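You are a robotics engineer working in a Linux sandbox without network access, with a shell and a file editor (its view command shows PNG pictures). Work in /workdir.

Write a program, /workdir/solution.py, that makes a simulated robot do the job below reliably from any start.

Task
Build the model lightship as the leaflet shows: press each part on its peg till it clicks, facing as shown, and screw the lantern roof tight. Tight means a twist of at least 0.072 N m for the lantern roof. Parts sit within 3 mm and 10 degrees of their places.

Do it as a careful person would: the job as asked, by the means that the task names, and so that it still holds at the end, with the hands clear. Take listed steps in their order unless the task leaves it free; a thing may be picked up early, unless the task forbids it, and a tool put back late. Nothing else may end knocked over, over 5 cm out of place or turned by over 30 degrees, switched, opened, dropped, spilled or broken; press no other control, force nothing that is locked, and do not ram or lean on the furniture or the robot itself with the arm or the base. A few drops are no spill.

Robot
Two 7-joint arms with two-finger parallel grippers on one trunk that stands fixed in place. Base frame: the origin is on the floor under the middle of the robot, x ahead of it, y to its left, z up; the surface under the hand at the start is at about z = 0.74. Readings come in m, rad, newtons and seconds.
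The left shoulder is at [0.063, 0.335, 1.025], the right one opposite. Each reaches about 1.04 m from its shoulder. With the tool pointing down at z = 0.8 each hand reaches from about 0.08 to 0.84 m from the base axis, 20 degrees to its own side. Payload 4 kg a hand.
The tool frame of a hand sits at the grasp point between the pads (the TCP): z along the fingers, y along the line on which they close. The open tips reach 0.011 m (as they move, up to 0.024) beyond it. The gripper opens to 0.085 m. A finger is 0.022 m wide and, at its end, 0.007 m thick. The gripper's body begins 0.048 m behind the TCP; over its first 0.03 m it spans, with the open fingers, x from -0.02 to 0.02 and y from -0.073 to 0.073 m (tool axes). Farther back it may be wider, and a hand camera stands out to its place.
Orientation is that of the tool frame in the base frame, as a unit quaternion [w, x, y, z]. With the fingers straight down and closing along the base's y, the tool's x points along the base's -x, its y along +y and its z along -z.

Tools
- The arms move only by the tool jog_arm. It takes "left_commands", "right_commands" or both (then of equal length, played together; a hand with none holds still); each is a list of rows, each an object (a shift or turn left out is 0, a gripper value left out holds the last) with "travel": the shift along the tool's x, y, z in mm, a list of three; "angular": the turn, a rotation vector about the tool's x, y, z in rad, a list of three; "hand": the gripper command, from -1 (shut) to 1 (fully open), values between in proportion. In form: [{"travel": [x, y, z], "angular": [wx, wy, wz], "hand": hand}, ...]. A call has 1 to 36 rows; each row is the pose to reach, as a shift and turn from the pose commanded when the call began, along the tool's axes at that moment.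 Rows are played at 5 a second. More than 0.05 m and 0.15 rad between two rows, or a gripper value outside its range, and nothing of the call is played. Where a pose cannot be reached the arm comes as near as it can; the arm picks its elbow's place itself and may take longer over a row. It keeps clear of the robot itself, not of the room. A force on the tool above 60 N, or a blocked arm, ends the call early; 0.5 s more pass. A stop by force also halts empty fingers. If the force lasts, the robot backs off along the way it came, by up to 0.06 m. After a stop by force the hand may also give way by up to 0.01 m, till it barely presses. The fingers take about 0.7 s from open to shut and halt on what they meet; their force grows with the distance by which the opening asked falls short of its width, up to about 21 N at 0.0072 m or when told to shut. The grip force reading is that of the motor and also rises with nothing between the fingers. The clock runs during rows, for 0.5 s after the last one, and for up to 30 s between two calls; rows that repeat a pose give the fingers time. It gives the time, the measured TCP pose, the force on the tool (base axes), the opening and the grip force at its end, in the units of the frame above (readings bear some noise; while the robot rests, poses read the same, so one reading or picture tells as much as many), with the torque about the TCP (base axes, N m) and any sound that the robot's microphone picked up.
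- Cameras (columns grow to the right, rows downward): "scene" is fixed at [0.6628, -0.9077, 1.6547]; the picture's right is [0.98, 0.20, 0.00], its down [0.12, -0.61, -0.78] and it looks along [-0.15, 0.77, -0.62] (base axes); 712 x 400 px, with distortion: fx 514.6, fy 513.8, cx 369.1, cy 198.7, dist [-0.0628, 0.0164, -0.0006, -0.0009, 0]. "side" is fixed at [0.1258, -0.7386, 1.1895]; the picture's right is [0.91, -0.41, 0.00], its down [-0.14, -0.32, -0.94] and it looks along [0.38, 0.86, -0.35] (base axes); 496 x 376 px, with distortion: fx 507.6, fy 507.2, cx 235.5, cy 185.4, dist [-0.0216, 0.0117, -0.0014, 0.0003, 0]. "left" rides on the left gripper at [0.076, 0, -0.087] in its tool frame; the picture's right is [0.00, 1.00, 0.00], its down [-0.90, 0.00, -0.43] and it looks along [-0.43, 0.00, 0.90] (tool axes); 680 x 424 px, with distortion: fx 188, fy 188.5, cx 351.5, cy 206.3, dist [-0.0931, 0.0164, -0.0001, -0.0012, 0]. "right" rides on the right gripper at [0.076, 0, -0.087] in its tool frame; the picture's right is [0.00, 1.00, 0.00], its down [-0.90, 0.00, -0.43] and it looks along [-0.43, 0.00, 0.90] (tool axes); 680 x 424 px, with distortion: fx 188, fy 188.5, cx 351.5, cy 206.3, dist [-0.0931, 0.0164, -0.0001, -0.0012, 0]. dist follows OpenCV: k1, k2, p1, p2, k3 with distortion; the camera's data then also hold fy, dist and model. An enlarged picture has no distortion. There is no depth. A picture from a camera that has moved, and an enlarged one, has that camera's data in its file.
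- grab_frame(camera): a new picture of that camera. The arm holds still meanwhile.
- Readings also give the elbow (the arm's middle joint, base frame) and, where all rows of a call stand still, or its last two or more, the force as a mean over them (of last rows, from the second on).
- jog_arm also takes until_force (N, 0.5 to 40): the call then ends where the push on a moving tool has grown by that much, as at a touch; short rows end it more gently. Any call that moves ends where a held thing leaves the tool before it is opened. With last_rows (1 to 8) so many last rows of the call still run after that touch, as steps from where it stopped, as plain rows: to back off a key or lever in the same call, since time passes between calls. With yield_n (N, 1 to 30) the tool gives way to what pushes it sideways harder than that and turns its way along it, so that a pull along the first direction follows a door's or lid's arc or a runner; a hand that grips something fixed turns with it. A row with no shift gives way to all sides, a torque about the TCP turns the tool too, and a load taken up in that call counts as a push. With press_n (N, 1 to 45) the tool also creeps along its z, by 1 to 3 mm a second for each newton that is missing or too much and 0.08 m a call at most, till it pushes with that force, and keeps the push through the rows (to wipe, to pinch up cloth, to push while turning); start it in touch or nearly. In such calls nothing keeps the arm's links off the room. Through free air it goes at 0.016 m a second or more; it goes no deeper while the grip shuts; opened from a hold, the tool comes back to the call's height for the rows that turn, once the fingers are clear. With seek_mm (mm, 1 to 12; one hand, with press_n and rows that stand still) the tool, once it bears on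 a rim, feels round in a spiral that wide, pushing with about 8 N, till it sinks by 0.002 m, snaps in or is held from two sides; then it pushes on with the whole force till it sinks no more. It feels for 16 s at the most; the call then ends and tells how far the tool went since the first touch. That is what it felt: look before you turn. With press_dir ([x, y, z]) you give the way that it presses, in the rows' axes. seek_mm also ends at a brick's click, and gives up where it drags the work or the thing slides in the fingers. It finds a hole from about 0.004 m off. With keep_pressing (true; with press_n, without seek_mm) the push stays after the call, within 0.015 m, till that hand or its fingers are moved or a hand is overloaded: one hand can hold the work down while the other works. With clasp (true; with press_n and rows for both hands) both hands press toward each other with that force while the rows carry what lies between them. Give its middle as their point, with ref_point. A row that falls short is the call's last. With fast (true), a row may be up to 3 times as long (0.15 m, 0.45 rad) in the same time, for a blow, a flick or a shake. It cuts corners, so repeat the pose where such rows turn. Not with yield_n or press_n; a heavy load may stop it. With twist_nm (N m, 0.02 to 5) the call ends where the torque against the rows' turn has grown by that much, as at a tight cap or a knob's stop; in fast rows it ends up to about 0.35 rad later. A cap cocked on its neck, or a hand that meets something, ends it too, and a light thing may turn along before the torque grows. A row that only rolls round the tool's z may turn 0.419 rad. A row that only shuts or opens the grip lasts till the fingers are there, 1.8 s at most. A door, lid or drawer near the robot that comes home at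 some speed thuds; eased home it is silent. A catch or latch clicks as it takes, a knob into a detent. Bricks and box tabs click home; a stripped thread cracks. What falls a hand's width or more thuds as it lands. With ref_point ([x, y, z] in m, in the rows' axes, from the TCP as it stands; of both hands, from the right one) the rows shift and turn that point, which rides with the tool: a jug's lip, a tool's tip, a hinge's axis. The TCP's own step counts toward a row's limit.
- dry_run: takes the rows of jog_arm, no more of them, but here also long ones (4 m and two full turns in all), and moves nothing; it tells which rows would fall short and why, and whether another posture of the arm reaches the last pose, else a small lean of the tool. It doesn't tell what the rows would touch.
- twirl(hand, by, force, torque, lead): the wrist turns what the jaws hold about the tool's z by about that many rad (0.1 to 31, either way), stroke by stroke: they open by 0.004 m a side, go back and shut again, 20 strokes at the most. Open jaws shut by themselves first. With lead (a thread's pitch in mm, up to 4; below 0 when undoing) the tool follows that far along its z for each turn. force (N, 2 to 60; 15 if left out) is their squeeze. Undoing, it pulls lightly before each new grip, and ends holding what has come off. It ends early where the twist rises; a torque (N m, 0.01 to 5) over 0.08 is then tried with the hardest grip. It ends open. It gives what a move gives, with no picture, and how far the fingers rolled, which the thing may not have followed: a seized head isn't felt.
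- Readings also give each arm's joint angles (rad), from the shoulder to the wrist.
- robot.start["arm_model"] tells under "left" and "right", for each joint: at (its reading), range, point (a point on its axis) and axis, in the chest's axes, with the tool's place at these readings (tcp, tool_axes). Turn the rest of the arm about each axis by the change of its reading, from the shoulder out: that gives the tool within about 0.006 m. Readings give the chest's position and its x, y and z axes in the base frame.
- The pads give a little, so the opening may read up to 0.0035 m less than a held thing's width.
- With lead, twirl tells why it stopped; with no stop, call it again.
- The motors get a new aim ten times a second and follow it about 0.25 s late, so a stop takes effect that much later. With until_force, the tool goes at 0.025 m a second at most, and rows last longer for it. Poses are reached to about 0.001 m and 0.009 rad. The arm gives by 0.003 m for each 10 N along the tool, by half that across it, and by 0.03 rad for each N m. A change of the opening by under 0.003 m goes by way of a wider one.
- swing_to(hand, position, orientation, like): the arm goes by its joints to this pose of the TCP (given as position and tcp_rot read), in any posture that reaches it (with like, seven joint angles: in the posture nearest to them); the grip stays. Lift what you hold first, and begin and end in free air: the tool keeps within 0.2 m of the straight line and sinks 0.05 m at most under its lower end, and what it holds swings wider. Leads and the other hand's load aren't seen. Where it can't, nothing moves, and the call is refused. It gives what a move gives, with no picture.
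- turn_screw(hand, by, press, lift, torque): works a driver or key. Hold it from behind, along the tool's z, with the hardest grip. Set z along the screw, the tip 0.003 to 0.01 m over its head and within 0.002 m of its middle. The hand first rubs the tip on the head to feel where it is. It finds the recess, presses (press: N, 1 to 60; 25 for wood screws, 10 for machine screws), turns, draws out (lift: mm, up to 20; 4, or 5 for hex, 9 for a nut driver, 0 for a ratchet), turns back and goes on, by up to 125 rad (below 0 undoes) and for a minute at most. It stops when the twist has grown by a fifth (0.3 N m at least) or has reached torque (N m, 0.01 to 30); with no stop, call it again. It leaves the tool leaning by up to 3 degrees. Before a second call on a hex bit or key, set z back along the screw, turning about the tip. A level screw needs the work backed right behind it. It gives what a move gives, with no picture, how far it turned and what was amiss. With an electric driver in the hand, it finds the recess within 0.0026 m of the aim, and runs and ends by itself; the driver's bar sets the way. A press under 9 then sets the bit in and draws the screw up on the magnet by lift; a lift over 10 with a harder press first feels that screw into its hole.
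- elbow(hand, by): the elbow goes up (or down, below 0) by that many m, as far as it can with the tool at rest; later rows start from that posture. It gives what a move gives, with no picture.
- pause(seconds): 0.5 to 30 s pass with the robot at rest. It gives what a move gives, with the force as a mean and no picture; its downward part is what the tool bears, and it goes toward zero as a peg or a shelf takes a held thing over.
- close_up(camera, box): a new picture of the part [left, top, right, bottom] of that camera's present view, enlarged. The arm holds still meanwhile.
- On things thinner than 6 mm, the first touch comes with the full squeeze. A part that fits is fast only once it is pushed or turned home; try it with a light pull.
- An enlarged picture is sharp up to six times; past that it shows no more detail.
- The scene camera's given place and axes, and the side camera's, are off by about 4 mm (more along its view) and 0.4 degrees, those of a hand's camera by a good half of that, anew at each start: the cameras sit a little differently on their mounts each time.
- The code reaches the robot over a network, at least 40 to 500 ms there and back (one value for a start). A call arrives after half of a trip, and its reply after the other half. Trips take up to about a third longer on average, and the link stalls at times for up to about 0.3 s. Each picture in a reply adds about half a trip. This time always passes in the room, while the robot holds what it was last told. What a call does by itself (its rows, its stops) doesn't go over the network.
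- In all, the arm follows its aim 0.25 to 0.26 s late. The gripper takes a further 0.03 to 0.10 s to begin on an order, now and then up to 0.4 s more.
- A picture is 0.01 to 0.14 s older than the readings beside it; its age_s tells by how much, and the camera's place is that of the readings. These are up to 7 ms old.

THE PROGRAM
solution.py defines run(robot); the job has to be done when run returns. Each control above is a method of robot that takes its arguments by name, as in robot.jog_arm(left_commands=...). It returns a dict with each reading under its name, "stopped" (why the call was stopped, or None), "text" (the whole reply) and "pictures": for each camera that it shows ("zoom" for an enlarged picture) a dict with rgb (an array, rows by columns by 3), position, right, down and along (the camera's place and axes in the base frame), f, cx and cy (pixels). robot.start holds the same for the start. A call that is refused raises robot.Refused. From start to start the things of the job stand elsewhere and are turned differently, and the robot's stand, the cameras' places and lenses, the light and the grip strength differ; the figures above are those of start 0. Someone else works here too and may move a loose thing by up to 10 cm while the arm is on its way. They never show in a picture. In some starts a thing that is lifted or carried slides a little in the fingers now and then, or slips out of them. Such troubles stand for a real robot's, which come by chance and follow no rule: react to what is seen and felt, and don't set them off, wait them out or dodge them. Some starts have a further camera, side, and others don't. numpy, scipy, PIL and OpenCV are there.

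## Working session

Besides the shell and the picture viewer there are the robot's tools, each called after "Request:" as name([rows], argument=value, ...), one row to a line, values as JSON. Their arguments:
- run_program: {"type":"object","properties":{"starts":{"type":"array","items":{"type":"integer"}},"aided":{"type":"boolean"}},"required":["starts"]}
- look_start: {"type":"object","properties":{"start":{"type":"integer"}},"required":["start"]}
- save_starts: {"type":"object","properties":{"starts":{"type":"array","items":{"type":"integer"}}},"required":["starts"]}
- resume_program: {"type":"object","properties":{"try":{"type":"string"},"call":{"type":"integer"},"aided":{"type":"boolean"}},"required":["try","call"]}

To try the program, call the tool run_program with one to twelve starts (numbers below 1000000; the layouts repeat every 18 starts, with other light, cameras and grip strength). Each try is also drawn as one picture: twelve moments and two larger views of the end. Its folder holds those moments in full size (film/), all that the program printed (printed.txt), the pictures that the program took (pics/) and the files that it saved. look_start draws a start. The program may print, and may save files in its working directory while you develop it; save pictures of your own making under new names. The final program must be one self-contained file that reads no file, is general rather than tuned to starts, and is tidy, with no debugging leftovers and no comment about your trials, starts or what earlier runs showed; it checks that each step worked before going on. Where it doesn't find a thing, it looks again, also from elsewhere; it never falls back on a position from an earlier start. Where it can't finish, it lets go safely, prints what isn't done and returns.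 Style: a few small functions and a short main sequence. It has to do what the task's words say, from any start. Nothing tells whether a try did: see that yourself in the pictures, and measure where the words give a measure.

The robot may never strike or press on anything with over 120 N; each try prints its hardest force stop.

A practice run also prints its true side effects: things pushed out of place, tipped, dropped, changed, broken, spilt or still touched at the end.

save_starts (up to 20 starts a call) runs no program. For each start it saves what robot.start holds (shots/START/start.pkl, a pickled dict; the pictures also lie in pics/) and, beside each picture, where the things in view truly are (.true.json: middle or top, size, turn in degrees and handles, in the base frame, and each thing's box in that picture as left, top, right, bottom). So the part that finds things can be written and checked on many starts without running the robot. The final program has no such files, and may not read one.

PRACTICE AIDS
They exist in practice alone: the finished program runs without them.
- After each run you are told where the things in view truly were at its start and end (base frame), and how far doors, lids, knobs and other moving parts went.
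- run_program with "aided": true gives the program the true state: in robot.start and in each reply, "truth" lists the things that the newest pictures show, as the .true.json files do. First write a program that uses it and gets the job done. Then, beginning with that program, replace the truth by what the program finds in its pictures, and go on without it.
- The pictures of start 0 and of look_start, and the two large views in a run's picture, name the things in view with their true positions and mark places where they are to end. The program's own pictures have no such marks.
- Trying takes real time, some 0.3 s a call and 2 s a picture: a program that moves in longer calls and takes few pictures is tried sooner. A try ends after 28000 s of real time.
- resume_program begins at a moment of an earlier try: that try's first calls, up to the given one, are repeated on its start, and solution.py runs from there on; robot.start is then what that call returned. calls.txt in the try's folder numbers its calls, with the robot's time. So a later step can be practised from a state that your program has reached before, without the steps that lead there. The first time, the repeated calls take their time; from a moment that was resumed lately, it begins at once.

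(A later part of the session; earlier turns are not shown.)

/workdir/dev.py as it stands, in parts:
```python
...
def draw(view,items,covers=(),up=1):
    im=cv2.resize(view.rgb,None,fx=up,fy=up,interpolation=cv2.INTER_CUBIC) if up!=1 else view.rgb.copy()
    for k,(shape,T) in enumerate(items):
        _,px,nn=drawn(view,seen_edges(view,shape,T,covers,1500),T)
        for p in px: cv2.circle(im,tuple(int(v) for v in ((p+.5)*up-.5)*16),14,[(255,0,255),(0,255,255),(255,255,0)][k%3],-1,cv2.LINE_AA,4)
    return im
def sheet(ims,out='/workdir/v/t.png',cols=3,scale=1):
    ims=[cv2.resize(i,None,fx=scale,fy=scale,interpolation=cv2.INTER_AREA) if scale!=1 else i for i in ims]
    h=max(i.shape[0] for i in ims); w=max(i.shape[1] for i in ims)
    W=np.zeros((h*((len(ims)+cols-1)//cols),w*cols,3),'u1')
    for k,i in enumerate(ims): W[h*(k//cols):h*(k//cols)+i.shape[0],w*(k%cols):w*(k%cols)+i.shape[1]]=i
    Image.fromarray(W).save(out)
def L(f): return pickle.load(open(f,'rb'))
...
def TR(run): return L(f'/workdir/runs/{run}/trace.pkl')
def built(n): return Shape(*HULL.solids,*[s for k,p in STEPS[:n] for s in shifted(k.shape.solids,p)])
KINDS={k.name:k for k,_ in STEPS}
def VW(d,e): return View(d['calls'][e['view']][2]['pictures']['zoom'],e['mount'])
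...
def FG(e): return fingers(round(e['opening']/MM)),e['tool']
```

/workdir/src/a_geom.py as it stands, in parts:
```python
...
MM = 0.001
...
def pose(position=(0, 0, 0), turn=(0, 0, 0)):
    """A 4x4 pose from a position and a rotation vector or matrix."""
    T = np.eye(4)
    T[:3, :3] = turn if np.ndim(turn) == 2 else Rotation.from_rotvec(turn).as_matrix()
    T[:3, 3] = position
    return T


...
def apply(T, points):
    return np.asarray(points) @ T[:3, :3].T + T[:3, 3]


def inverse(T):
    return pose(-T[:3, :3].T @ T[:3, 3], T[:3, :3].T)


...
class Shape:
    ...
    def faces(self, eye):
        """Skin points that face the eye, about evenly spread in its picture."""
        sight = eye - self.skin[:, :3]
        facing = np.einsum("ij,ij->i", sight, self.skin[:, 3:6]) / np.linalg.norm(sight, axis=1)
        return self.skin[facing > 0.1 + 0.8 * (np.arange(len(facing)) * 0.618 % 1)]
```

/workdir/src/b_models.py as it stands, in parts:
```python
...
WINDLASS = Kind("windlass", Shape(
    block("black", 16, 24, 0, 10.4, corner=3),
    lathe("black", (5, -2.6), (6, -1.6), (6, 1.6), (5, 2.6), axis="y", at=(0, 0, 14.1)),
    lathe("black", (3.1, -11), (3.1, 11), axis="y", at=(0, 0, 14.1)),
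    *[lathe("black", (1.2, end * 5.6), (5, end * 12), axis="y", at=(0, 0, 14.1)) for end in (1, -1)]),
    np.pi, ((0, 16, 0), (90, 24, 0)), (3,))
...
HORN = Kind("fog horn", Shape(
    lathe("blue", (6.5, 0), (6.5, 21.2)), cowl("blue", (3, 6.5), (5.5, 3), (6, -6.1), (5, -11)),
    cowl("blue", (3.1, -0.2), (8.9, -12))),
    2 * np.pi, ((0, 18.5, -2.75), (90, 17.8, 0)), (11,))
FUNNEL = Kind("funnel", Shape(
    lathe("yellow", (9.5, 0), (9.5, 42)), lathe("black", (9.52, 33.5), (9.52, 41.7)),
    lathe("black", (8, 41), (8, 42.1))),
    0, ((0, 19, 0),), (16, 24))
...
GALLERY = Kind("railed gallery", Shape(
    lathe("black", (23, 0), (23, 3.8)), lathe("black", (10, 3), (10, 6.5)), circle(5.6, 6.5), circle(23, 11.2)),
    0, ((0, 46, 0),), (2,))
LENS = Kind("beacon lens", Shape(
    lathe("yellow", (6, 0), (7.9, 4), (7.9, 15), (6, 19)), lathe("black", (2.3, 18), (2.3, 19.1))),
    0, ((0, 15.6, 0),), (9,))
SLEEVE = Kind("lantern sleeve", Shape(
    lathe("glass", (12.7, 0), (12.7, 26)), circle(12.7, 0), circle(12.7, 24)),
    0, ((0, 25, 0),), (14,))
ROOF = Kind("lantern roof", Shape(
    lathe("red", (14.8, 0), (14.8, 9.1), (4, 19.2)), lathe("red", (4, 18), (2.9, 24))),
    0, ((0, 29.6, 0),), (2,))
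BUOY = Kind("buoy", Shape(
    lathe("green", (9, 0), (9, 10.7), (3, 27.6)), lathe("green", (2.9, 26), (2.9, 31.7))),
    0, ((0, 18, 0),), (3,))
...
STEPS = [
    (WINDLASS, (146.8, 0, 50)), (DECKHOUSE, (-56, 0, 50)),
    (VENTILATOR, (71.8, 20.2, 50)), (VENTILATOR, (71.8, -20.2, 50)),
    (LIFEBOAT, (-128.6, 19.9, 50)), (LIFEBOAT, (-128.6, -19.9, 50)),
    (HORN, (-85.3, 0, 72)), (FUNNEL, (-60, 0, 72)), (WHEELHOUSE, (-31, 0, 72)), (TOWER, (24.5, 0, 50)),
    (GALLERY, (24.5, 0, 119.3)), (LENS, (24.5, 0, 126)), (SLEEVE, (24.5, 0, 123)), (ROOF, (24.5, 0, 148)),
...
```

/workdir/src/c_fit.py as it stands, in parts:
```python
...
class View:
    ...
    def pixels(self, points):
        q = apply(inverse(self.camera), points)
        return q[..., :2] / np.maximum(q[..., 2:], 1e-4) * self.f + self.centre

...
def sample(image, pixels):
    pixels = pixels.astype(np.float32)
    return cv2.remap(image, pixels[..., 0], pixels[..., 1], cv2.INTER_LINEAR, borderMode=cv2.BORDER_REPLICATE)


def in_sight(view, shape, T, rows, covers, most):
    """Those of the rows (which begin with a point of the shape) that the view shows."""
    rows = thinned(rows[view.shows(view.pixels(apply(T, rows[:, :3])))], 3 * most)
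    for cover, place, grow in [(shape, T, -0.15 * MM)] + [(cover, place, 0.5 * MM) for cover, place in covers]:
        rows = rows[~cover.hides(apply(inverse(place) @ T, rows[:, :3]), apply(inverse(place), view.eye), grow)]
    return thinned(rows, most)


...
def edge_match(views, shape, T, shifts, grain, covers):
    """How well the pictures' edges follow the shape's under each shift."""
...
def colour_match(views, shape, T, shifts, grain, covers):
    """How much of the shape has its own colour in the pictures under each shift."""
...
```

View /workdir/runs/015_start18/film.png

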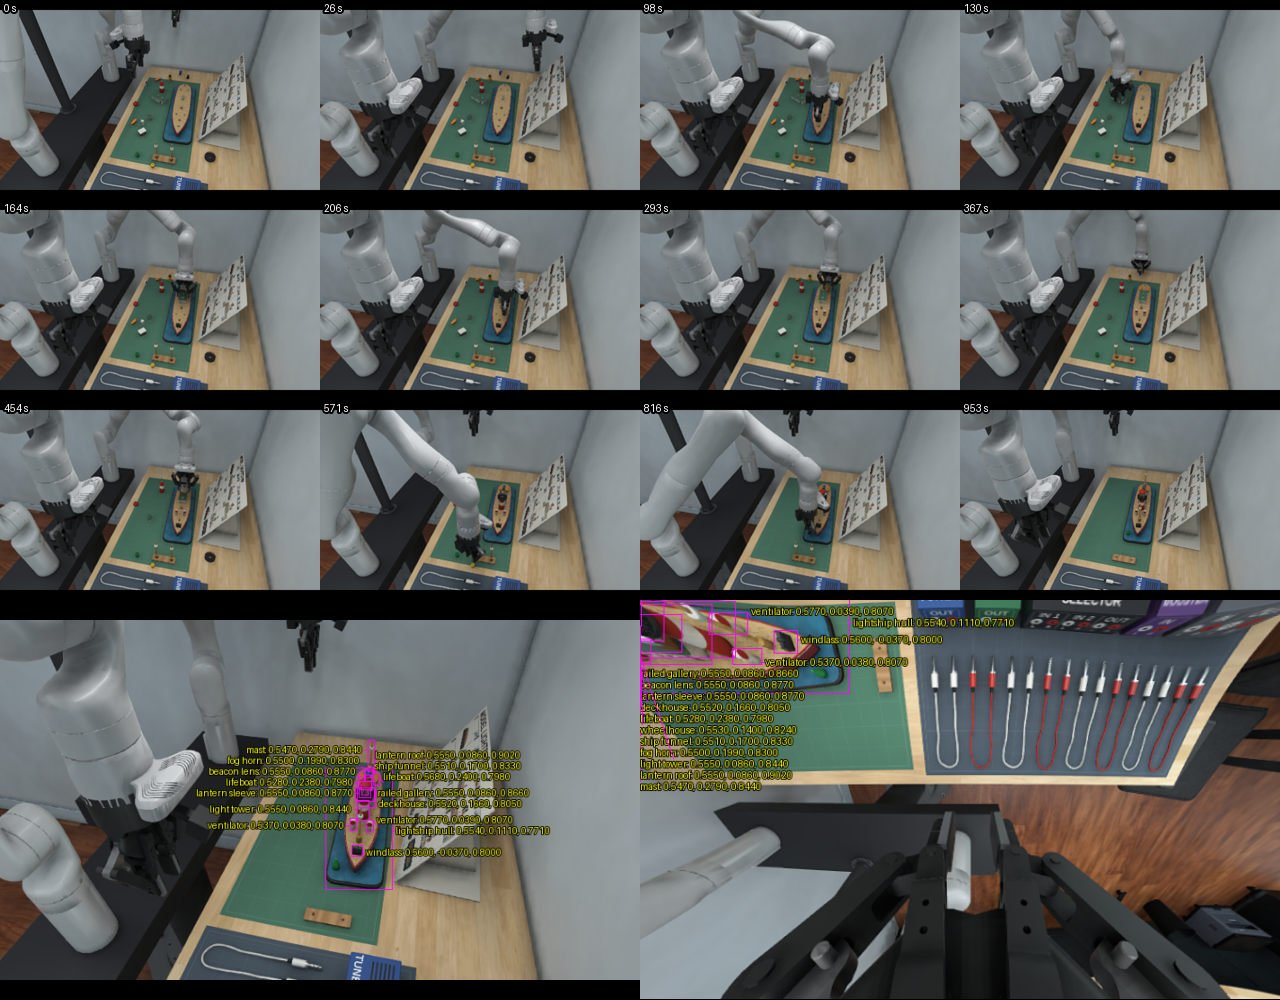

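```bash
cd /workdir && ls -l --time-style=full-iso runs/015_start*/{solution.py,printed.txt,film.png} | cut -c34-; ls -l --time-style=full-iso runs/015_start*/pics/000_left.png | cut -c34-; cat > tmp/t.py <<'E'
exec(open('dev.py').read())
d=TR('015_start18'); C=d['calls']
for t in [r for _,_,r in C if r.get('truth')][-1]['truth']: print(t['name'],t['centre'],t['foot_top_z'],end='; ')
print()
for t in L('runs/009_start0/log.pkl')[62]['truth']: print(t['name'],t['foot_top_z'],end='; ')
print()
for i in list(range(238,244))+list(range(259,268)):
    n,a,r=C[i]
    print(i+1,n,len(a.get('left_commands',[])),a.get('until_force'),r.get('t'),r.get('left_position'),r.get('left_wrist_force'),r.get('left_moment'),r.get('left_opening'),r.get('heard'),(r.get('stopped') or '')[:18],[t['foot_top_z'][0] for t in r.get('truth',[]) if t['name'].endswith(('wheelhouse','funnel','deckhouse'))])
ims=[VW(d,e).rgb for e in d['trace'] if 246<e['call']<270 and e['tag'] in('ship','after')]
d=TR('015_start26'); ims+=[VW(d,e).rgb for e in d['trace'] if e['tag']=='pre'][-1:]
d=TR('015_start18'); ims+=[VW(d,e).rgb for e in d['trace'] if 395<e['call']<455 and e['tag'] in('ship','after')]
sheet(ims,cols=3,scale=.85)
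E
python tmp/t.py
```

```text
1970-01-01 00:00:00.000000000 +0000 runs/015_start18/film.png
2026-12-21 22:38:04.389931003 +0000 runs/015_start18/printed.txt
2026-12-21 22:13:18.019335042 +0000 runs/015_start18/solution.py
1970-01-01 00:00:00.000000000 +0000 runs/015_start26/film.png
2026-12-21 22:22:51.445939878 +0000 runs/015_start26/printed.txt
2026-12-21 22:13:20.609945427 +0000 runs/015_start26/solution.py
970-01-01 00:00:00.000000000 +0000 runs/015_start18/pics/000_left.png
970-01-01 00:00:00.000000000 +0000 runs/015_start26/pics/000_left.png
lightship hull [0.554, 0.111, 0.771] [0.74, 0.802]; railed gallery [0.555, 0.086, 0.866] [0.86, 0.873]; beacon lens [0.555, 0.086, 0.877] [0.867, 0.886]; lantern sleeve [0.555, 0.086, 0.877] [0.864, 0.89]; deckhouse [0.552, 0.166, 0.805] [0.79, 0.82]; windlass [0.56, -0.037, 0.8] [0.79, 0.811]; lifeboat [0.568, 0.24, 0.798] [0.79, 0.805]; lifeboat [0.528, 0.238, 0.798] [0.79, 0.805]; ventilator [0.537, 0.038, 0.807] [0.79, 0.824]; ventilator [0.577, 0.039, 0.807] [0.79, 0.824]; wheelhouse [0.553, 0.14, 0.824] [0.813, 0.835]; ship funnel [0.551, 0.17, 0.833] [0.812, 0.854]; fog horn [0.55, 0.199, 0.83] [0.812, 0.847]; light tower [0.555, 0.086, 0.844] [0.79, 0.897]; lantern roof [0.555, 0.086, 0.902] [0.89, 0.914]; mast [0.547, 0.279, 0.844] [0.79, 0.898]; 
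lightship hull [0.74, 0.802]; railed gallery [0.74, 0.752]; beacon lens [0.74, 0.759]; lantern sleeve [0.74, 0.766]; deckhouse [0.79, 0.82]; windlass [0.79, 0.811]; lifeboat [0.79, 0.805]; lifeboat [0.79, 0.805]; ventilator [0.79, 0.824]; ventilator [0.79, 0.824]; wheelhouse [0.812, 0.834]; ship funnel [0.812, 0.854]; fog horn [0.812, 0.847]; light tower [0.79, 0.897]; lantern roof [0.74, 0.764]; mast [0.746, 0.854]; 
239 jog_arm 1 None 421.8 [0.5518, 0.1708, 0.8606] [-0.5, -1.2, -0.3] [0.02, -0.02, 0.02] 0.0189 None  [0.79, 0.74, 0.821]
240 jog_arm 1 None 422.7 [0.5518, 0.1708, 0.8607] [0.6, 0.5, 0.0] [-0.01, 0.01, 0.0] 0.0189 None  [0.79, 0.74, 0.821]
241 jog_arm 11 7 425.7 [0.5508, 0.1705, 0.8535] [2.5, -2.6, -0.8] [-0.12, -0.11, -0.02] 0.0189 None  [0.79, 0.74, 0.814]
242 jog_arm 12 10 428.2 [0.5507, 0.1704, 0.8516] [0.4, -1.7, -0.6] [-0.07, -0.04, 0.0] 0.0189 snap, pop stopped in row 9 ( [0.79, 0.74, 0.812]
243 jog_arm 1 None 429.3 [0.5497, 0.171, 0.8516] [0.0, -0.7, -0.4] [-0.01, -0.01, -0.02] 0.0336 None  [0.79, 0.74, 0.812]
244 jog_arm 5 None 431.0 [0.5487, 0.1711, 0.9016] [0.1, -0.1, 0.5] [0.01, -0.05, 0.01] 0.0336 None  [0.79, 0.74, 0.812]
260 jog_arm 1 None 458.8 [0.5515, 0.1423, 0.8482] [-0.1, -0.9, -0.2] [0.03, 0.03, 0.05] 0.0335 None  [0.79, 0.821, 0.812]
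261 jog_arm 1 None 459.7 [0.5526, 0.1425, 0.848] [-0.3, 0.3, 0.4] [0.02, 0.01, 0.0] 0.0335 None  [0.79, 0.82, 0.812]
262 jog_arm 1 None 460.6 [0.5525, 0.1424, 0.848] [0.5, 0.4, 0.7] [-0.03, -0.02, -0.01] 0.0335 None  [0.79, 0.82, 0.812]
263 jog_arm 1 None 461.5 [0.5524, 0.1415, 0.848] [-0.7, -0.1, -0.9] [0.0, 0.0, -0.01] 0.0335 None  [0.79, 0.82, 0.812]
264 jog_arm 1 None 462.4 [0.5524, 0.1416, 0.848] [0.0, -0.1, -0.4] [-0.01, -0.08, -0.03] 0.0335 None  [0.79, 0.82, 0.812]
265 jog_arm 11 7 465.3 [0.5524, 0.1404, 0.842] [-0.2, -3.5, 0.1] [-0.07, 0.0, -0.01] 0.0335 snap  [0.79, 0.814, 0.812]
266 jog_arm 1 None 466.4 [0.552, 0.1422, 0.8413] [0.4, 0.3, 0.0] [-0.02, -0.02, 0.02] 0.0482 None  [0.79, 0.813, 0.812]
267 jog_arm 5 None 468.2 [0.5532, 0.1432, 0.8929] [0.3, -0.4, -0.3] [0.0, -0.03, -0.01] 0.0482 None  [0.79, 0.813, 0.812]
268 pause 0 None 469.4 [0.5531, 0.1432, 0.8927] [-0.3, -0.4, -0.5] [0.01, -0.04, -0.03] 0.0482 None  [0.79, 0.813, 0.812]
```

View /workdir/v/t.png

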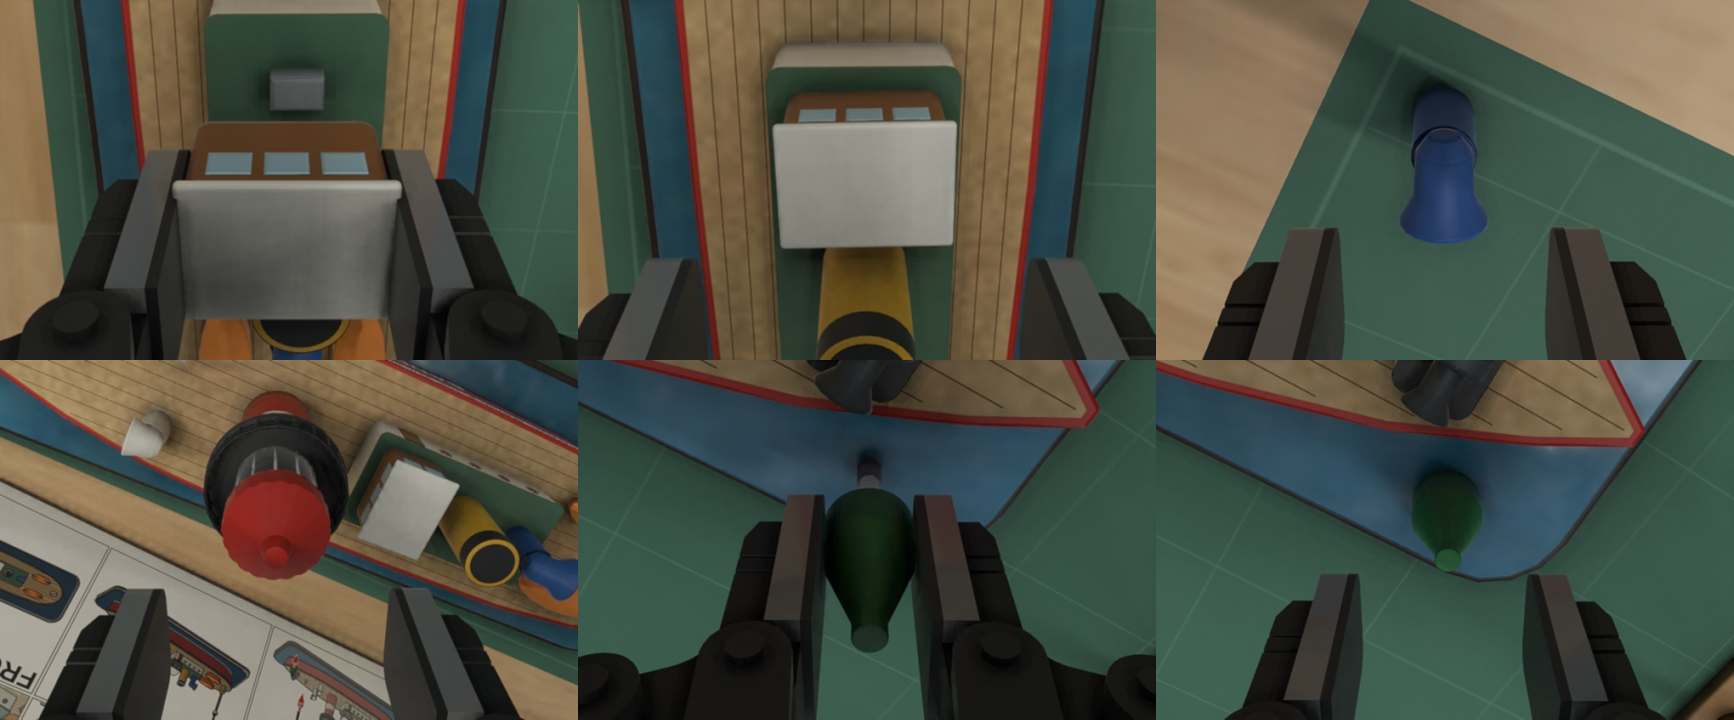

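```bash
cd /workdir && cat > tmp/t.py <<'E'
exec(open('dev.py').read())
rows={}; ims=[]
for run in ('015_start18','015_start26'):
    d=TR(run)
    for e in d['trace']:
        if e['tag'] in('load','after'):
            k=KINDS[e['kind']]; v=VW(d,e); cov=[FG(e)]
            T=e['T'] if e['tag']=='load' else e['ship']@pose(np.array(STEPS[e['done']][1])*MM+[0,0,{GALLERY:.0007,LENS:.001,SLEEVE:.001,ROOF:.002}.get(k,0)])
            if e['tag']=='after': cov.append((built(e['done']),e['ship']))
            z=np.zeros((1,3)); c=colour_match([v],k.shape,T,z,.6*MM,cov)[0]; g=edge_match([v],k.shape,T,z,.6*MM,cov)[0]
            rows.setdefault(k.name,[]).append(f'{c:.2f}/{g:.2f}')
            if k in(BUOY,HORN,FUNNEL,WINDLASS) and run.endswith('18'):
                f=in_sight(v,k.shape,T,k.shape.faces(apply(inverse(T),v.eye)),cov,200); ch=sample(v.chroma,v.pixels(apply(T,f[None,:,:3])))[0]
                if k is BUOY: print(np.percentile(ch,[10,50,90],axis=0).T.ravel())
                im=draw(v,[(k.shape,T)],cov,up=1.6); c=v.pixels(apply(T,k.shape.middle))*1.6
                ims.append((255*(cv2.getRectSubPix(im,(300,440),tuple(c.astype(float)))/255.)**.6).astype('u1'))
for k,r in rows.items(): print(k,*r)
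sheet(ims,cols=6)
E
python tmp/t.py
```

```text
[-0.859 -0.756 -0.412  0.064  0.119  0.171  2.784  3.426  3.726]
[-0.538 -0.46  -0.292  0.033  0.219  0.284  2.626  3.388  3.578]
[-0.705 -0.568 -0.445 -0.089  0.091  0.167  3.449  3.593  3.844]
windlass 0.71/0.53 0.93/0.55 0.78/0.49 0.73/0.53 0.86/0.48 0.74/0.51
deckhouse 0.83/0.37 0.49/0.52 0.88/0.58 0.86/0.38 0.67/0.48 0.95/0.64
ventilator 0.91/0.59 0.63/0.61 0.87/0.38 0.61/0.53 0.53/0.45 0.73/0.49 0.73/0.58 0.64/0.62 0.91/0.47 0.65/0.67 0.70/0.56 0.94/0.55
lifeboat 0.93/0.85 0.89/0.72 0.93/0.76 0.75/0.82 0.87/0.73 0.93/0.76 0.69/0.72 0.89/0.64 0.92/0.76 0.85/0.83 0.91/0.75 0.92/0.77
fog horn 0.69/0.71 0.70/0.63 0.89/0.37
funnel 0.44/0.72 0.47/0.80 0.54/0.88
wheelhouse 0.84/0.73 0.86/0.68 0.93/0.78
light tower 0.72/0.68 0.70/0.64 0.64/0.69
railed gallery 0.85/0.49 0.89/0.48 0.88/0.52
beacon lens 0.60/0.52 0.70/0.65 0.96/0.76
lantern sleeve 0.94/0.46 0.68/0.52 0.70/0.58
lantern roof 0.89/0.66 0.86/0.59 0.92/0.75
buoy 0.60/0.56 0.21/0.62 0.24/0.55
mast 0.76/0.61 0.71/0.64 0.92/0.56 0.77/0.65 0.72/0.64 0.89/0.62
```

View /workdir/v/t.png

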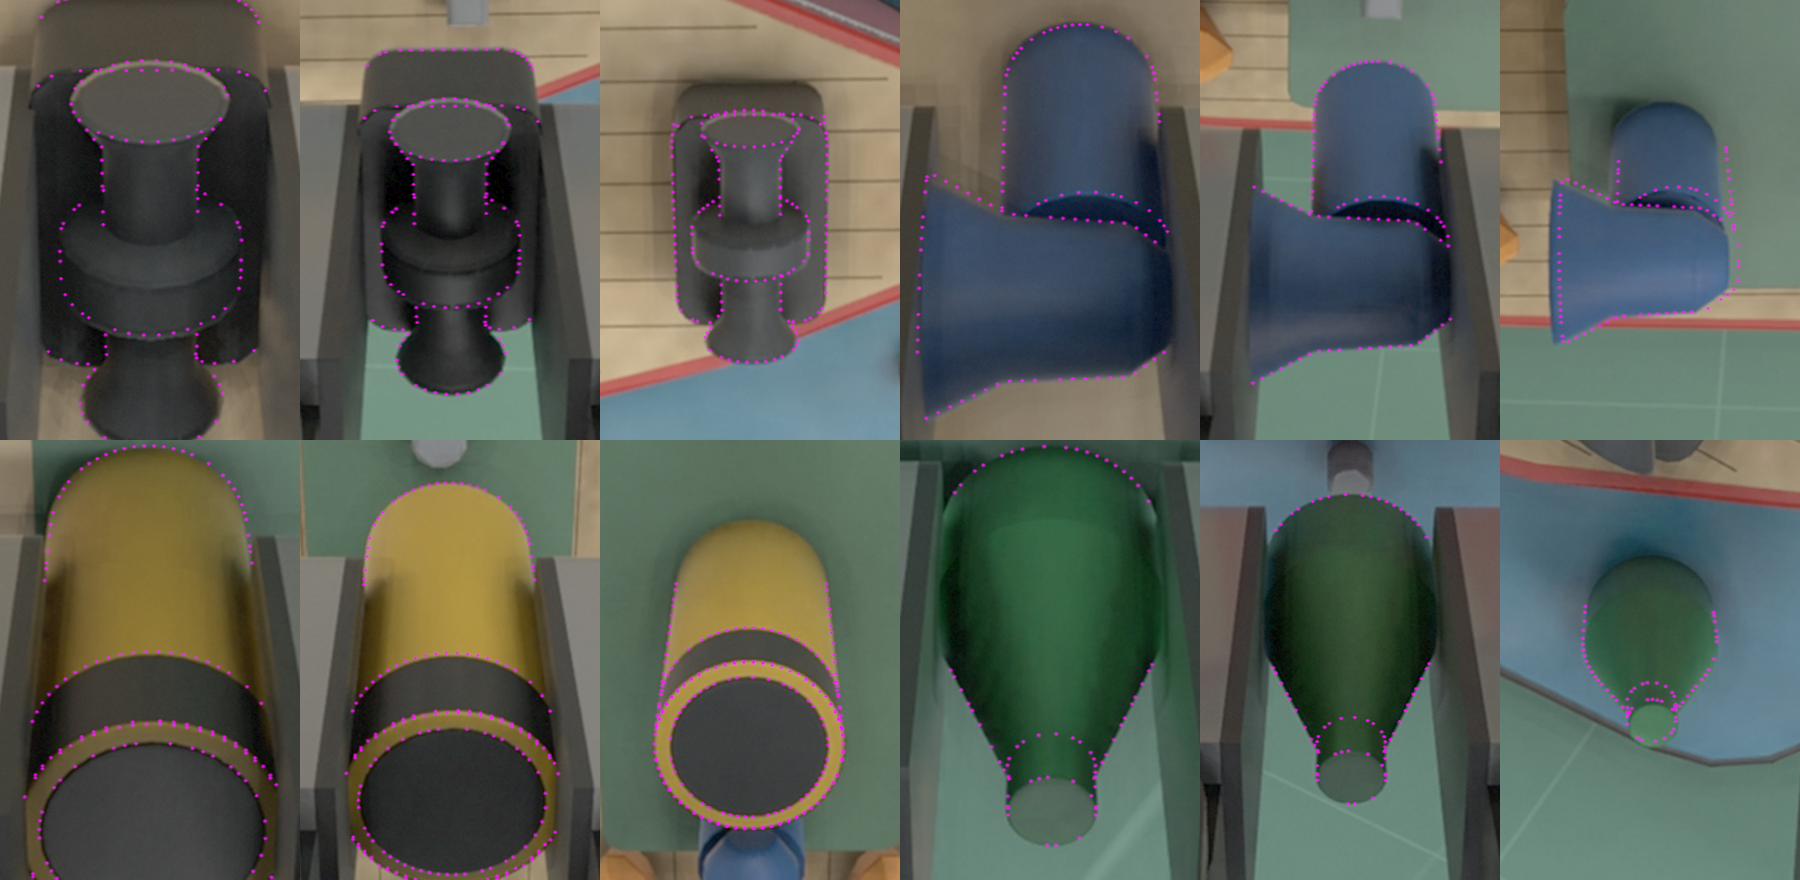

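```bash
cd /workdir && ls && wc -l src/*.py harness.py && cat src/a_geom.py src/b_models.py
```

```text
ba.py
cfg.json
colours.py
dev.py
ed.py
exp1.py
exp2.py
exp3.py
fake.py
fit3.py
fit3b.py
fithull.py
fithull2.py
fitparts.py
harness.py
lay.py
lib0.py
mk.sh
mont.py
pads.py
pfit.py
pics
runfake.py
runs
short.sh
shots
solution.py
src
src_old1
start0
tground.py
tmp
tsearch.py
v
  171 src/a_geom.py
  132 src/b_models.py
  267 src/c_fit.py
  152 src/d_hand.py
  133 src/e_scene.py
  129 src/f_plan.py
   77 src/g_look.py
  164 src/h_work.py
   33 src/z_main.py
   89 harness.py
 1347 total
from dataclasses import dataclass
from functools import lru_cache, partial
from itertools import product
from operator import attrgetter, itemgetter

import cv2
import numpy as np
from scipy.spatial import ConvexHull, cKDTree
from scipy.spatial.transform import Rotation

MM = 0.001
TABLE = 0.74


# ---------------------------------------------------------------- poses

def pose(position=(0, 0, 0), turn=(0, 0, 0)):
    """A 4x4 pose from a position and a rotation vector or matrix."""
    T = np.eye(4)
    T[:3, :3] = turn if np.ndim(turn) == 2 else Rotation.from_rotvec(turn).as_matrix()
    T[:3, 3] = position
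    return T


def upright(position, yaw=0.0):
    return pose(position, (0, 0, yaw))


def apply(T, points):
    return np.asarray(points) @ T[:3, :3].T + T[:3, 3]


def inverse(T):
    return pose(-T[:3, :3].T @ T[:3, 3], T[:3, :3].T)


def rotvec(T):
    return Rotation.from_matrix(T[:3, :3]).as_rotvec()


def yaw_of(T):
    return np.arctan2(T[1, 0], T[0, 0])


def lean_of(T):
    return np.arccos(np.clip(T[2, 2], -1, 1))


def wrap(angle, period=2 * np.pi):
    return (angle + period / 2) % period - period / 2


def nudged(T, step):
    """T shifted by step[:3] and turned about its own origin by step[3:] (base axes)."""
    return pose(T[:3, 3] + step[:3], pose(turn=step[3:])[:3, :3] @ T[:3, :3])


# ---------------------------------------------------------------- shapes (sizes in mm)

def lathe(colour, *profile, at=(0, 0, 0), axis="z", sides=32):
    """A convex solid of revolution from (radius, height) pairs."""
    a = np.arange(sides) * 2 * np.pi / sides
    points = np.vstack([np.c_[r * np.cos(a), r * np.sin(a), np.full(sides, h)] for r, h in profile])
    return colour, np.roll(points, {"z": 0, "x": 1, "y": 2}[axis], axis=1) + at


def circle(radius, z):
    """A mere line: the rim of a hole, a band or a rail."""
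    return lathe("line", (radius, z), (radius, z + 0.01))


def block(colour, length, width, low, high, at=(0, 0), corner=0.0, bevel=0.0):
    """A box with rounded upright corners and a bevelled top."""
    a = np.concatenate([np.linspace(0, np.pi / 2, 5) + k * np.pi / 2 for k in range(4)])
    signs = np.repeat([[1, 1], [-1, 1], [-1, -1], [1, -1]], 5, axis=0)
    rings = [np.c_[signs * (np.array([length, width]) / 2 - corner - inset) + corner * np.c_[np.cos(a), np.sin(a)] + at,
                   np.full(20, z)] for inset, z in ((0, low), (0, high - bevel), (bevel, high))]
    return colour, np.vstack(rings)


def slab(colour, *layers):
    """A convex solid through (half outline, height) layers, mirrored about its long axis."""
    return colour, np.array([(x, side * y, z) for outline, z in layers for x, y in outline for side in (1, -1)], float)


def shifted(solids, offset):
    return [(colour, points + offset) for colour, points in solids]


def thinned(rows, most):
    return rows if len(rows) <= most else rows[np.linspace(0, len(rows) - 1, most).astype(int)]


class Shape:
    """Coloured convex solids, with points on their edges and faces to compare with pictures."""

    def __init__(self, *solids):
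        hulls = [ConvexHull(points * MM) for _, points in solids]
        painted = [(colour, self.skin_points(hull)) for hull, (colour, _) in zip(hulls, solids) if colour != "line"]
        self.solids = solids
        self.colours = sorted({colour for colour, _ in solids})
        self.edges = np.vstack([self.edge_points(hull) for hull in hulls])
        self.skin = np.vstack([np.c_[skin, np.full(len(skin), self.colours.index(colour))]
                               [(colour != "glass") | (np.abs(skin[:, 5]) < 0.5)] for colour, skin in painted])
        self.opaque = [(np.unique(hull.equations.round(7), axis=0), hull.min_bound, hull.max_bound)
                       for hull, (colour, _) in zip(hulls, solids) if colour not in ("glass", "line")]
        corners = np.vstack([hull.points for hull in hulls])
        self.outer = ConvexHull(corners)
        self.corners = corners[self.outer.vertices]
        self.low, self.high = corners.min(0), corners.max(0)
        self.middle, self.radius = (self.low + self.high) / 2, np.linalg.norm(self.high - self.low) / 2
        self.spread = np.linalg.norm(corners[:, :2], axis=1).max()

    @staticmethod
    def edge_points(hull):
        """Rows of point, direction, the normals of the two faces that meet there, and a lot number."""
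        face, corner = np.nonzero(hull.neighbors > np.arange(len(hull.neighbors))[:, None])
        normals = np.c_[hull.equations[face, :3], hull.equations[hull.neighbors[face, corner], :3]]
        a, b = (hull.points[hull.simplices[face, (corner + k) % 3]] for k in (1, 2))
        length = np.linalg.norm(b - a, axis=1)
        counts = np.ceil(length / MM).astype(int) * (np.sum(normals[:, :3] * normals[:, 3:], axis=1) < 0.9999)
        i = np.repeat(np.arange(len(counts)), counts)
        share = (np.arange(len(i)) - (counts.cumsum() - counts)[i] + 0.5) / counts[i]
        lots = np.arange(len(i)) * 0.618 % 1 * MM * counts[i] / length[i]
        return np.c_[a[i] + (b - a)[i] * share[:, None], (b - a)[i] / length[i, None], normals[i], lots]

    @staticmethod
    def skin_points(hull):
        """Rows of point and normal, spread evenly over the faces."""
        corners = hull.points[hull.simplices]
        areas = np.linalg.norm(np.cross(corners[:, 1] - corners[:, 0], corners[:, 2] - corners[:, 0]), axis=1).cumsum()
        count = int(np.clip(areas[-1] / 2 / (2 * MM) ** 2, 8, 6000))
        faces = np.searchsorted(areas, (np.arange(count) + 0.5) / count * areas[-1])
        shares = np.random.default_rng(0).dirichlet([1, 1, 1], count)
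        return np.c_[np.einsum("nk,nkj->nj", shares, corners[faces]), hull.equations[faces, :3]]

    def hides(self, points, eye, grow=-0.2 * MM):
        """Which points lie in or behind this shape as seen from the eye (all in its own frame)."""
        hidden = np.zeros(len(points), bool)
        sight = eye - points + 1e-9
        for planes, low, high in self.opaque:
            ends = (low - MM - points) / sight, (high + MM - points) / sight
            near = np.flatnonzero(~hidden & (np.maximum(np.minimum(*ends).max(1), 0) < np.maximum(*ends).min(1)))
            rate = sight[near] @ planes[:, :3].T + 1e-12
            way = (grow - points[near] @ planes[:, :3].T - planes[:, 3]) / rate
            hidden[near] = np.where(rate < 0, way, 0).max(1).clip(0) < np.where(rate > 0, way, 1).min(1).clip(None, 1)
        return hidden

    def gap(self, points):
        """How near the points (in its own frame) come to this shape; below zero inside it."""
        gaps = [(points @ planes[:, :3].T + planes[:, 3]).max(1).min(initial=1.0) for planes, _, _ in self.opaque]
        return min(gaps)

    def encloses(self, points, margin):
        return (points @ self.outer.equations[:, :3].T + self.outer.equations[:, 3]).max(-1) < margin

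    def outline(self, eye):
        """Points and directions on the outline and the sharp edges that face the eye."""
        e = self.edges
        sight = eye - e[:, :3]
        front = [np.einsum("ij,ij->i", sight, e[:, k:k + 3]) > 0 for k in (6, 9)]
        sharp = np.einsum("ij,ij->i", e[:, 6:9], e[:, 9:12]) < 0.6
        e = e[(front[0] != front[1]) | (front[0] & sharp)]
        sight = eye - e[:, :3]
        return e[np.linalg.norm(np.cross(sight, e[:, 3:6]), axis=1) > e[:, 12] * np.linalg.norm(sight, axis=1), :6]

    def faces(self, eye):
        """Skin points that face the eye, about evenly spread in its picture."""
        sight = eye - self.skin[:, :3]
        facing = np.einsum("ij,ij->i", sight, self.skin[:, 3:6]) / np.linalg.norm(sight, axis=1)
        return self.skin[facing > 0.1 + 0.8 * (np.arange(len(facing)) * 0.618 % 1)]


# ---------------------------------------------------------------- the kit and the gripper (sizes in mm)

def round_peg(radius, low, high, x, y=0):
    return lathe("grey", (radius, low), (radius, high - 0.8), (radius - 0.7, high), at=(x, y, 0), sides=16)


def flat_peg(length, width, low, high, x, y=0):
    return block("grey", length, width, low, high, at=(x, y), bevel=0.7)


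def cowl(colour, *profile):
    return lathe(colour, *profile, axis="x", at=(0, 0, 25.55))


SHEER = np.c_[[-188.7, -183.7, -170.6, -150, -110, -50, 20, 70, 110, 145, 172, 189],
              [6.05, 17, 29.1, 37.1, 41.5, 42.9, 43, 39.9, 32.8, 23.2, 11.5, 2]]
DECK = np.c_[[-186.7, -182, -169.5, -149.5, -109.9, -50, 19.9, 69.8, 109.6, 144.3, 171.1, 187],
             [5.6, 15.8, 27.4, 35.1, 39.5, 40.9, 41, 37.9, 30.8, 21.3, 9.7, 0.9]]
HULL = Shape(
    block("black", 420.3, 134.4, 0, 10.5, corner=24.6, bevel=1.5), block("sea", 412.7, 126.3, 10, 13.8, corner=22),
    slab("red", (SHEER * [0.94, 0.84], 11), (SHEER, 49.9)), slab("wood", (DECK, 48), (DECK, 50)),
    round_peg(2.93, 50, 61.7, -168.7), round_peg(2.93, 50, 61.7, 111.2), round_peg(5.5, 50, 60.8, 24.5),
    round_peg(2.8, 13.8, 21.2, 170.7, -44.6), flat_peg(30, 9.8, 50, 57.8, -56), flat_peg(4.6, 9.3, 50, 56.7, 146.8),
    *[flat_peg(13.4, 4, 50, 55.3, -128.6, side * 19.9) for side in (1, -1)],
    *[flat_peg(4.4, 4.4, 50, 57.2, 71.8, side * 20.2) for side in (1, -1)])
LEAFLET = Shape(slab("white", ([(0, 215), (196, 215)], 0), ([(0, 215)], 3), ([(150, 215), (154, 215)], 265)))
RACK = Shape(block("wood", 90, 26, 0, 6))
BOAT = np.array([(end * x, y) for end in (1, -1) for x, y in ((22.4, 1.3), (19.1, 4.2), (12.3, 6.6), (4.5, 7.8))])


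@dataclass(frozen=True, eq=False)
class Kind:
    """A kind of part: its shape, the turn after which it looks alike (0 if round), and how to hold it.

    A grip is the direction in which the fingers close, the width there and the grip's middle along it.
    The finger tips go as low as the first of the heights that is free.
    """
    name: str
    shape: Shape
    period: float
    grips: tuple
    heights: tuple


WINDLASS = Kind("windlass", Shape(
    block("black", 16, 24, 0, 10.4, corner=3),
    lathe("black", (5, -2.6), (6, -1.6), (6, 1.6), (5, 2.6), axis="y", at=(0, 0, 14.1)),
    lathe("black", (3.1, -11), (3.1, 11), axis="y", at=(0, 0, 14.1)),
    *[lathe("black", (1.2, end * 5.6), (5, end * 12), axis="y", at=(0, 0, 14.1)) for end in (1, -1)]),
    np.pi, ((0, 16, 0), (90, 24, 0)), (3,))
DECKHOUSE = Kind("deckhouse", Shape(
    block("white", 84, 40, 0, 21, corner=3), block("sage", 83.6, 39.6, 20, 22, corner=3),
    flat_peg(4.4, 4.4, 21, 28.3, -29.3), round_peg(3.75, 21, 29.7, -4), flat_peg(8, 10.5, 21, 29.3, 25)),
    2 * np.pi, ((90, 40, 0),), (4,))
VENTILATOR = Kind("ventilator", Shape(
    lathe("white", (6.5, 0), (6.5, 21.7)), cowl("white", (3, -6.45), (5.45, -3), (6.2, 1.4), (5.2, 6.1)),
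    cowl("white", (4.4, -4.3), (8, 7.1))),
    2 * np.pi, ((0, 13.6, 0.3), (90, 16, 0)), (11,))
LIFEBOAT = Kind("lifeboat", Shape(
    slab("orange", (BOAT * [0.76, 0.8], 0), (BOAT, 12.5), (BOAT * [0.82, 0.3], 15))),
    np.pi, ((90, 15.6, 0),), (3,))
HORN = Kind("fog horn", Shape(
    lathe("blue", (6.5, 0), (6.5, 21.2)), cowl("blue", (3, 6.5), (5.5, 3), (6, -6.1), (5, -11)),
    cowl("blue", (3.1, -0.2), (8.9, -12))),
    2 * np.pi, ((0, 18.5, -2.75), (90, 17.8, 0)), (11,))
FUNNEL = Kind("funnel", Shape(
    lathe("yellow", (9.5, 0), (9.5, 42)), lathe("black", (9.52, 33.5), (9.52, 41.7)),
    lathe("black", (8, 41), (8, 42.1))),
    0, ((0, 19, 0),), (16, 24))
WHEELHOUSE = Kind("wheelhouse", Shape(
    block("brown", 23, 31, 0, 21, corner=2), block("white", 26, 34, 20, 22, corner=1)),
    np.pi, ((90, 34, 0), (0, 26, 0)), (4,))
TOWER = Kind("light tower", Shape(
    lathe("red", (15.3, 0), (10.3, 69)), lathe("white", (13.35, 28), (11.97, 47)),
    lathe("grey", (4.85, 68), (4.85, 76)), lathe("grey", (1.95, 75), (1.95, 107))),
    0, ((0, 24.5, 0),), (40, 52))
GALLERY = Kind("railed gallery", Shape(
    lathe("black", (23, 0), (23, 3.8)), lathe("black", (10, 3), (10, 6.5)), circle(5.6, 6.5), circle(23, 11.2)),
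    0, ((0, 46, 0),), (2,))
LENS = Kind("beacon lens", Shape(
    lathe("yellow", (6, 0), (7.9, 4), (7.9, 15), (6, 19)), lathe("black", (2.3, 18), (2.3, 19.1))),
    0, ((0, 15.6, 0),), (9,))
SLEEVE = Kind("lantern sleeve", Shape(
    lathe("glass", (12.7, 0), (12.7, 26)), circle(12.7, 0), circle(12.7, 24)),
    0, ((0, 25, 0),), (14,))
ROOF = Kind("lantern roof", Shape(
    lathe("red", (14.8, 0), (14.8, 9.1), (4, 19.2)), lathe("red", (4, 18), (2.9, 24))),
    0, ((0, 29.6, 0),), (2,))
BUOY = Kind("buoy", Shape(
    lathe("green", (9, 0), (9, 10.7), (3, 27.6)), lathe("green", (2.9, 26), (2.9, 31.7))),
    0, ((0, 18, 0),), (3,))
MAST = Kind("mast", Shape(
    lathe("tan", (7, 0), (7, 17.6)), lathe("tan", (3.2, 17), (1.85, 107.7)), lathe("white", (6, 77.6), (6, 83.7))),
    0, ((0, 12, 0),), (66,))

# The leaflet's steps: a part and where its foot ends in the hull's frame. All parts face the bow.
STEPS = [
    (WINDLASS, (146.8, 0, 50)), (DECKHOUSE, (-56, 0, 50)),
    (VENTILATOR, (71.8, 20.2, 50)), (VENTILATOR, (71.8, -20.2, 50)),
    (LIFEBOAT, (-128.6, 19.9, 50)), (LIFEBOAT, (-128.6, -19.9, 50)),
    (HORN, (-85.3, 0, 72)), (FUNNEL, (-60, 0, 72)), (WHEELHOUSE, (-31, 0, 72)), (TOWER, (24.5, 0, 50)),
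    (GALLERY, (24.5, 0, 119.3)), (LENS, (24.5, 0, 126)), (SLEEVE, (24.5, 0, 123)), (ROOF, (24.5, 0, 148)),
    (BUOY, (170.7, -44.6, 13.8)), (MAST, (-168.7, 0, 50)), (MAST, (111.2, 0, 50))]
SLIDING = (GALLERY, LENS, SLEEVE, ROOF)
PLAINEST_FIRST = (DECKHOUSE, MAST, GALLERY, WHEELHOUSE, LIFEBOAT, ROOF, TOWER, LENS, FUNNEL, BUOY, HORN, VENTILATOR,
                  WINDLASS, SLEEVE)


def tip_of(opening):
    """How far the finger tips reach beyond the TCP at this opening."""
    return np.sqrt(0.0571 ** 2 - (opening / 2 - 0.0049) ** 2) - 0.032


@lru_cache(maxsize=None)
def fingers(opening_mm):
    """The fingers with their links, in the tool's frame."""
    w, tip = opening_mm / 2, tip_of(opening_mm * MM) / MM
    pad = (w, tip), (w + 8, tip), (w + 8, tip - 38), (w, tip - 38)
    knuckle = (w + 5, tip - 17), (w + 14, tip - 24), (w + 32, tip - 47), (w + 32, tip - 57), (w + 2, tip - 50)
    links = (w + 2, tip - 42), (w + 14, tip - 40), (w + 32, tip - 50), (70, -90), (25, -90), (7, -77)
    return Shape(*[("black", np.array([(x, side * y, z) for x in (half, -half) for y, z in outline]))
                   for half, outline in ((11, pad), (13.5, knuckle), (19.5, links)) for side in (1, -1)])


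PAD = [(side * (6 + 4.9 * np.cos(a)), 6 + 4.9 * np.sin(a)) for side in (1, -1) for a in np.linspace(0, np.pi / 2, 7)]
OPEN_PADS = Shape(*[("black", np.array([(x, side * y, z) for x, z in PAD + [(10.9, -26.4), (-10.9, -26.4)] for y in ys]))
                    for side in (1, -1) for ys in ((42.6, 44.1), (42.6, 49.25))])
WRIST = Shape(block("black", 62, 76, -150, -63, corner=15), lathe("white", (47, -360), (47, -125), sides=12),
              block("black", 38, 34, -125, -80, at=(82, 0)), block("black", 125, 40, -135, -108, at=(2, 0)),
              block("black", 30, 40, -135, -82, at=(-47, 0)), block("white", 60, 96, -170, -128, at=(56, 0)))
```

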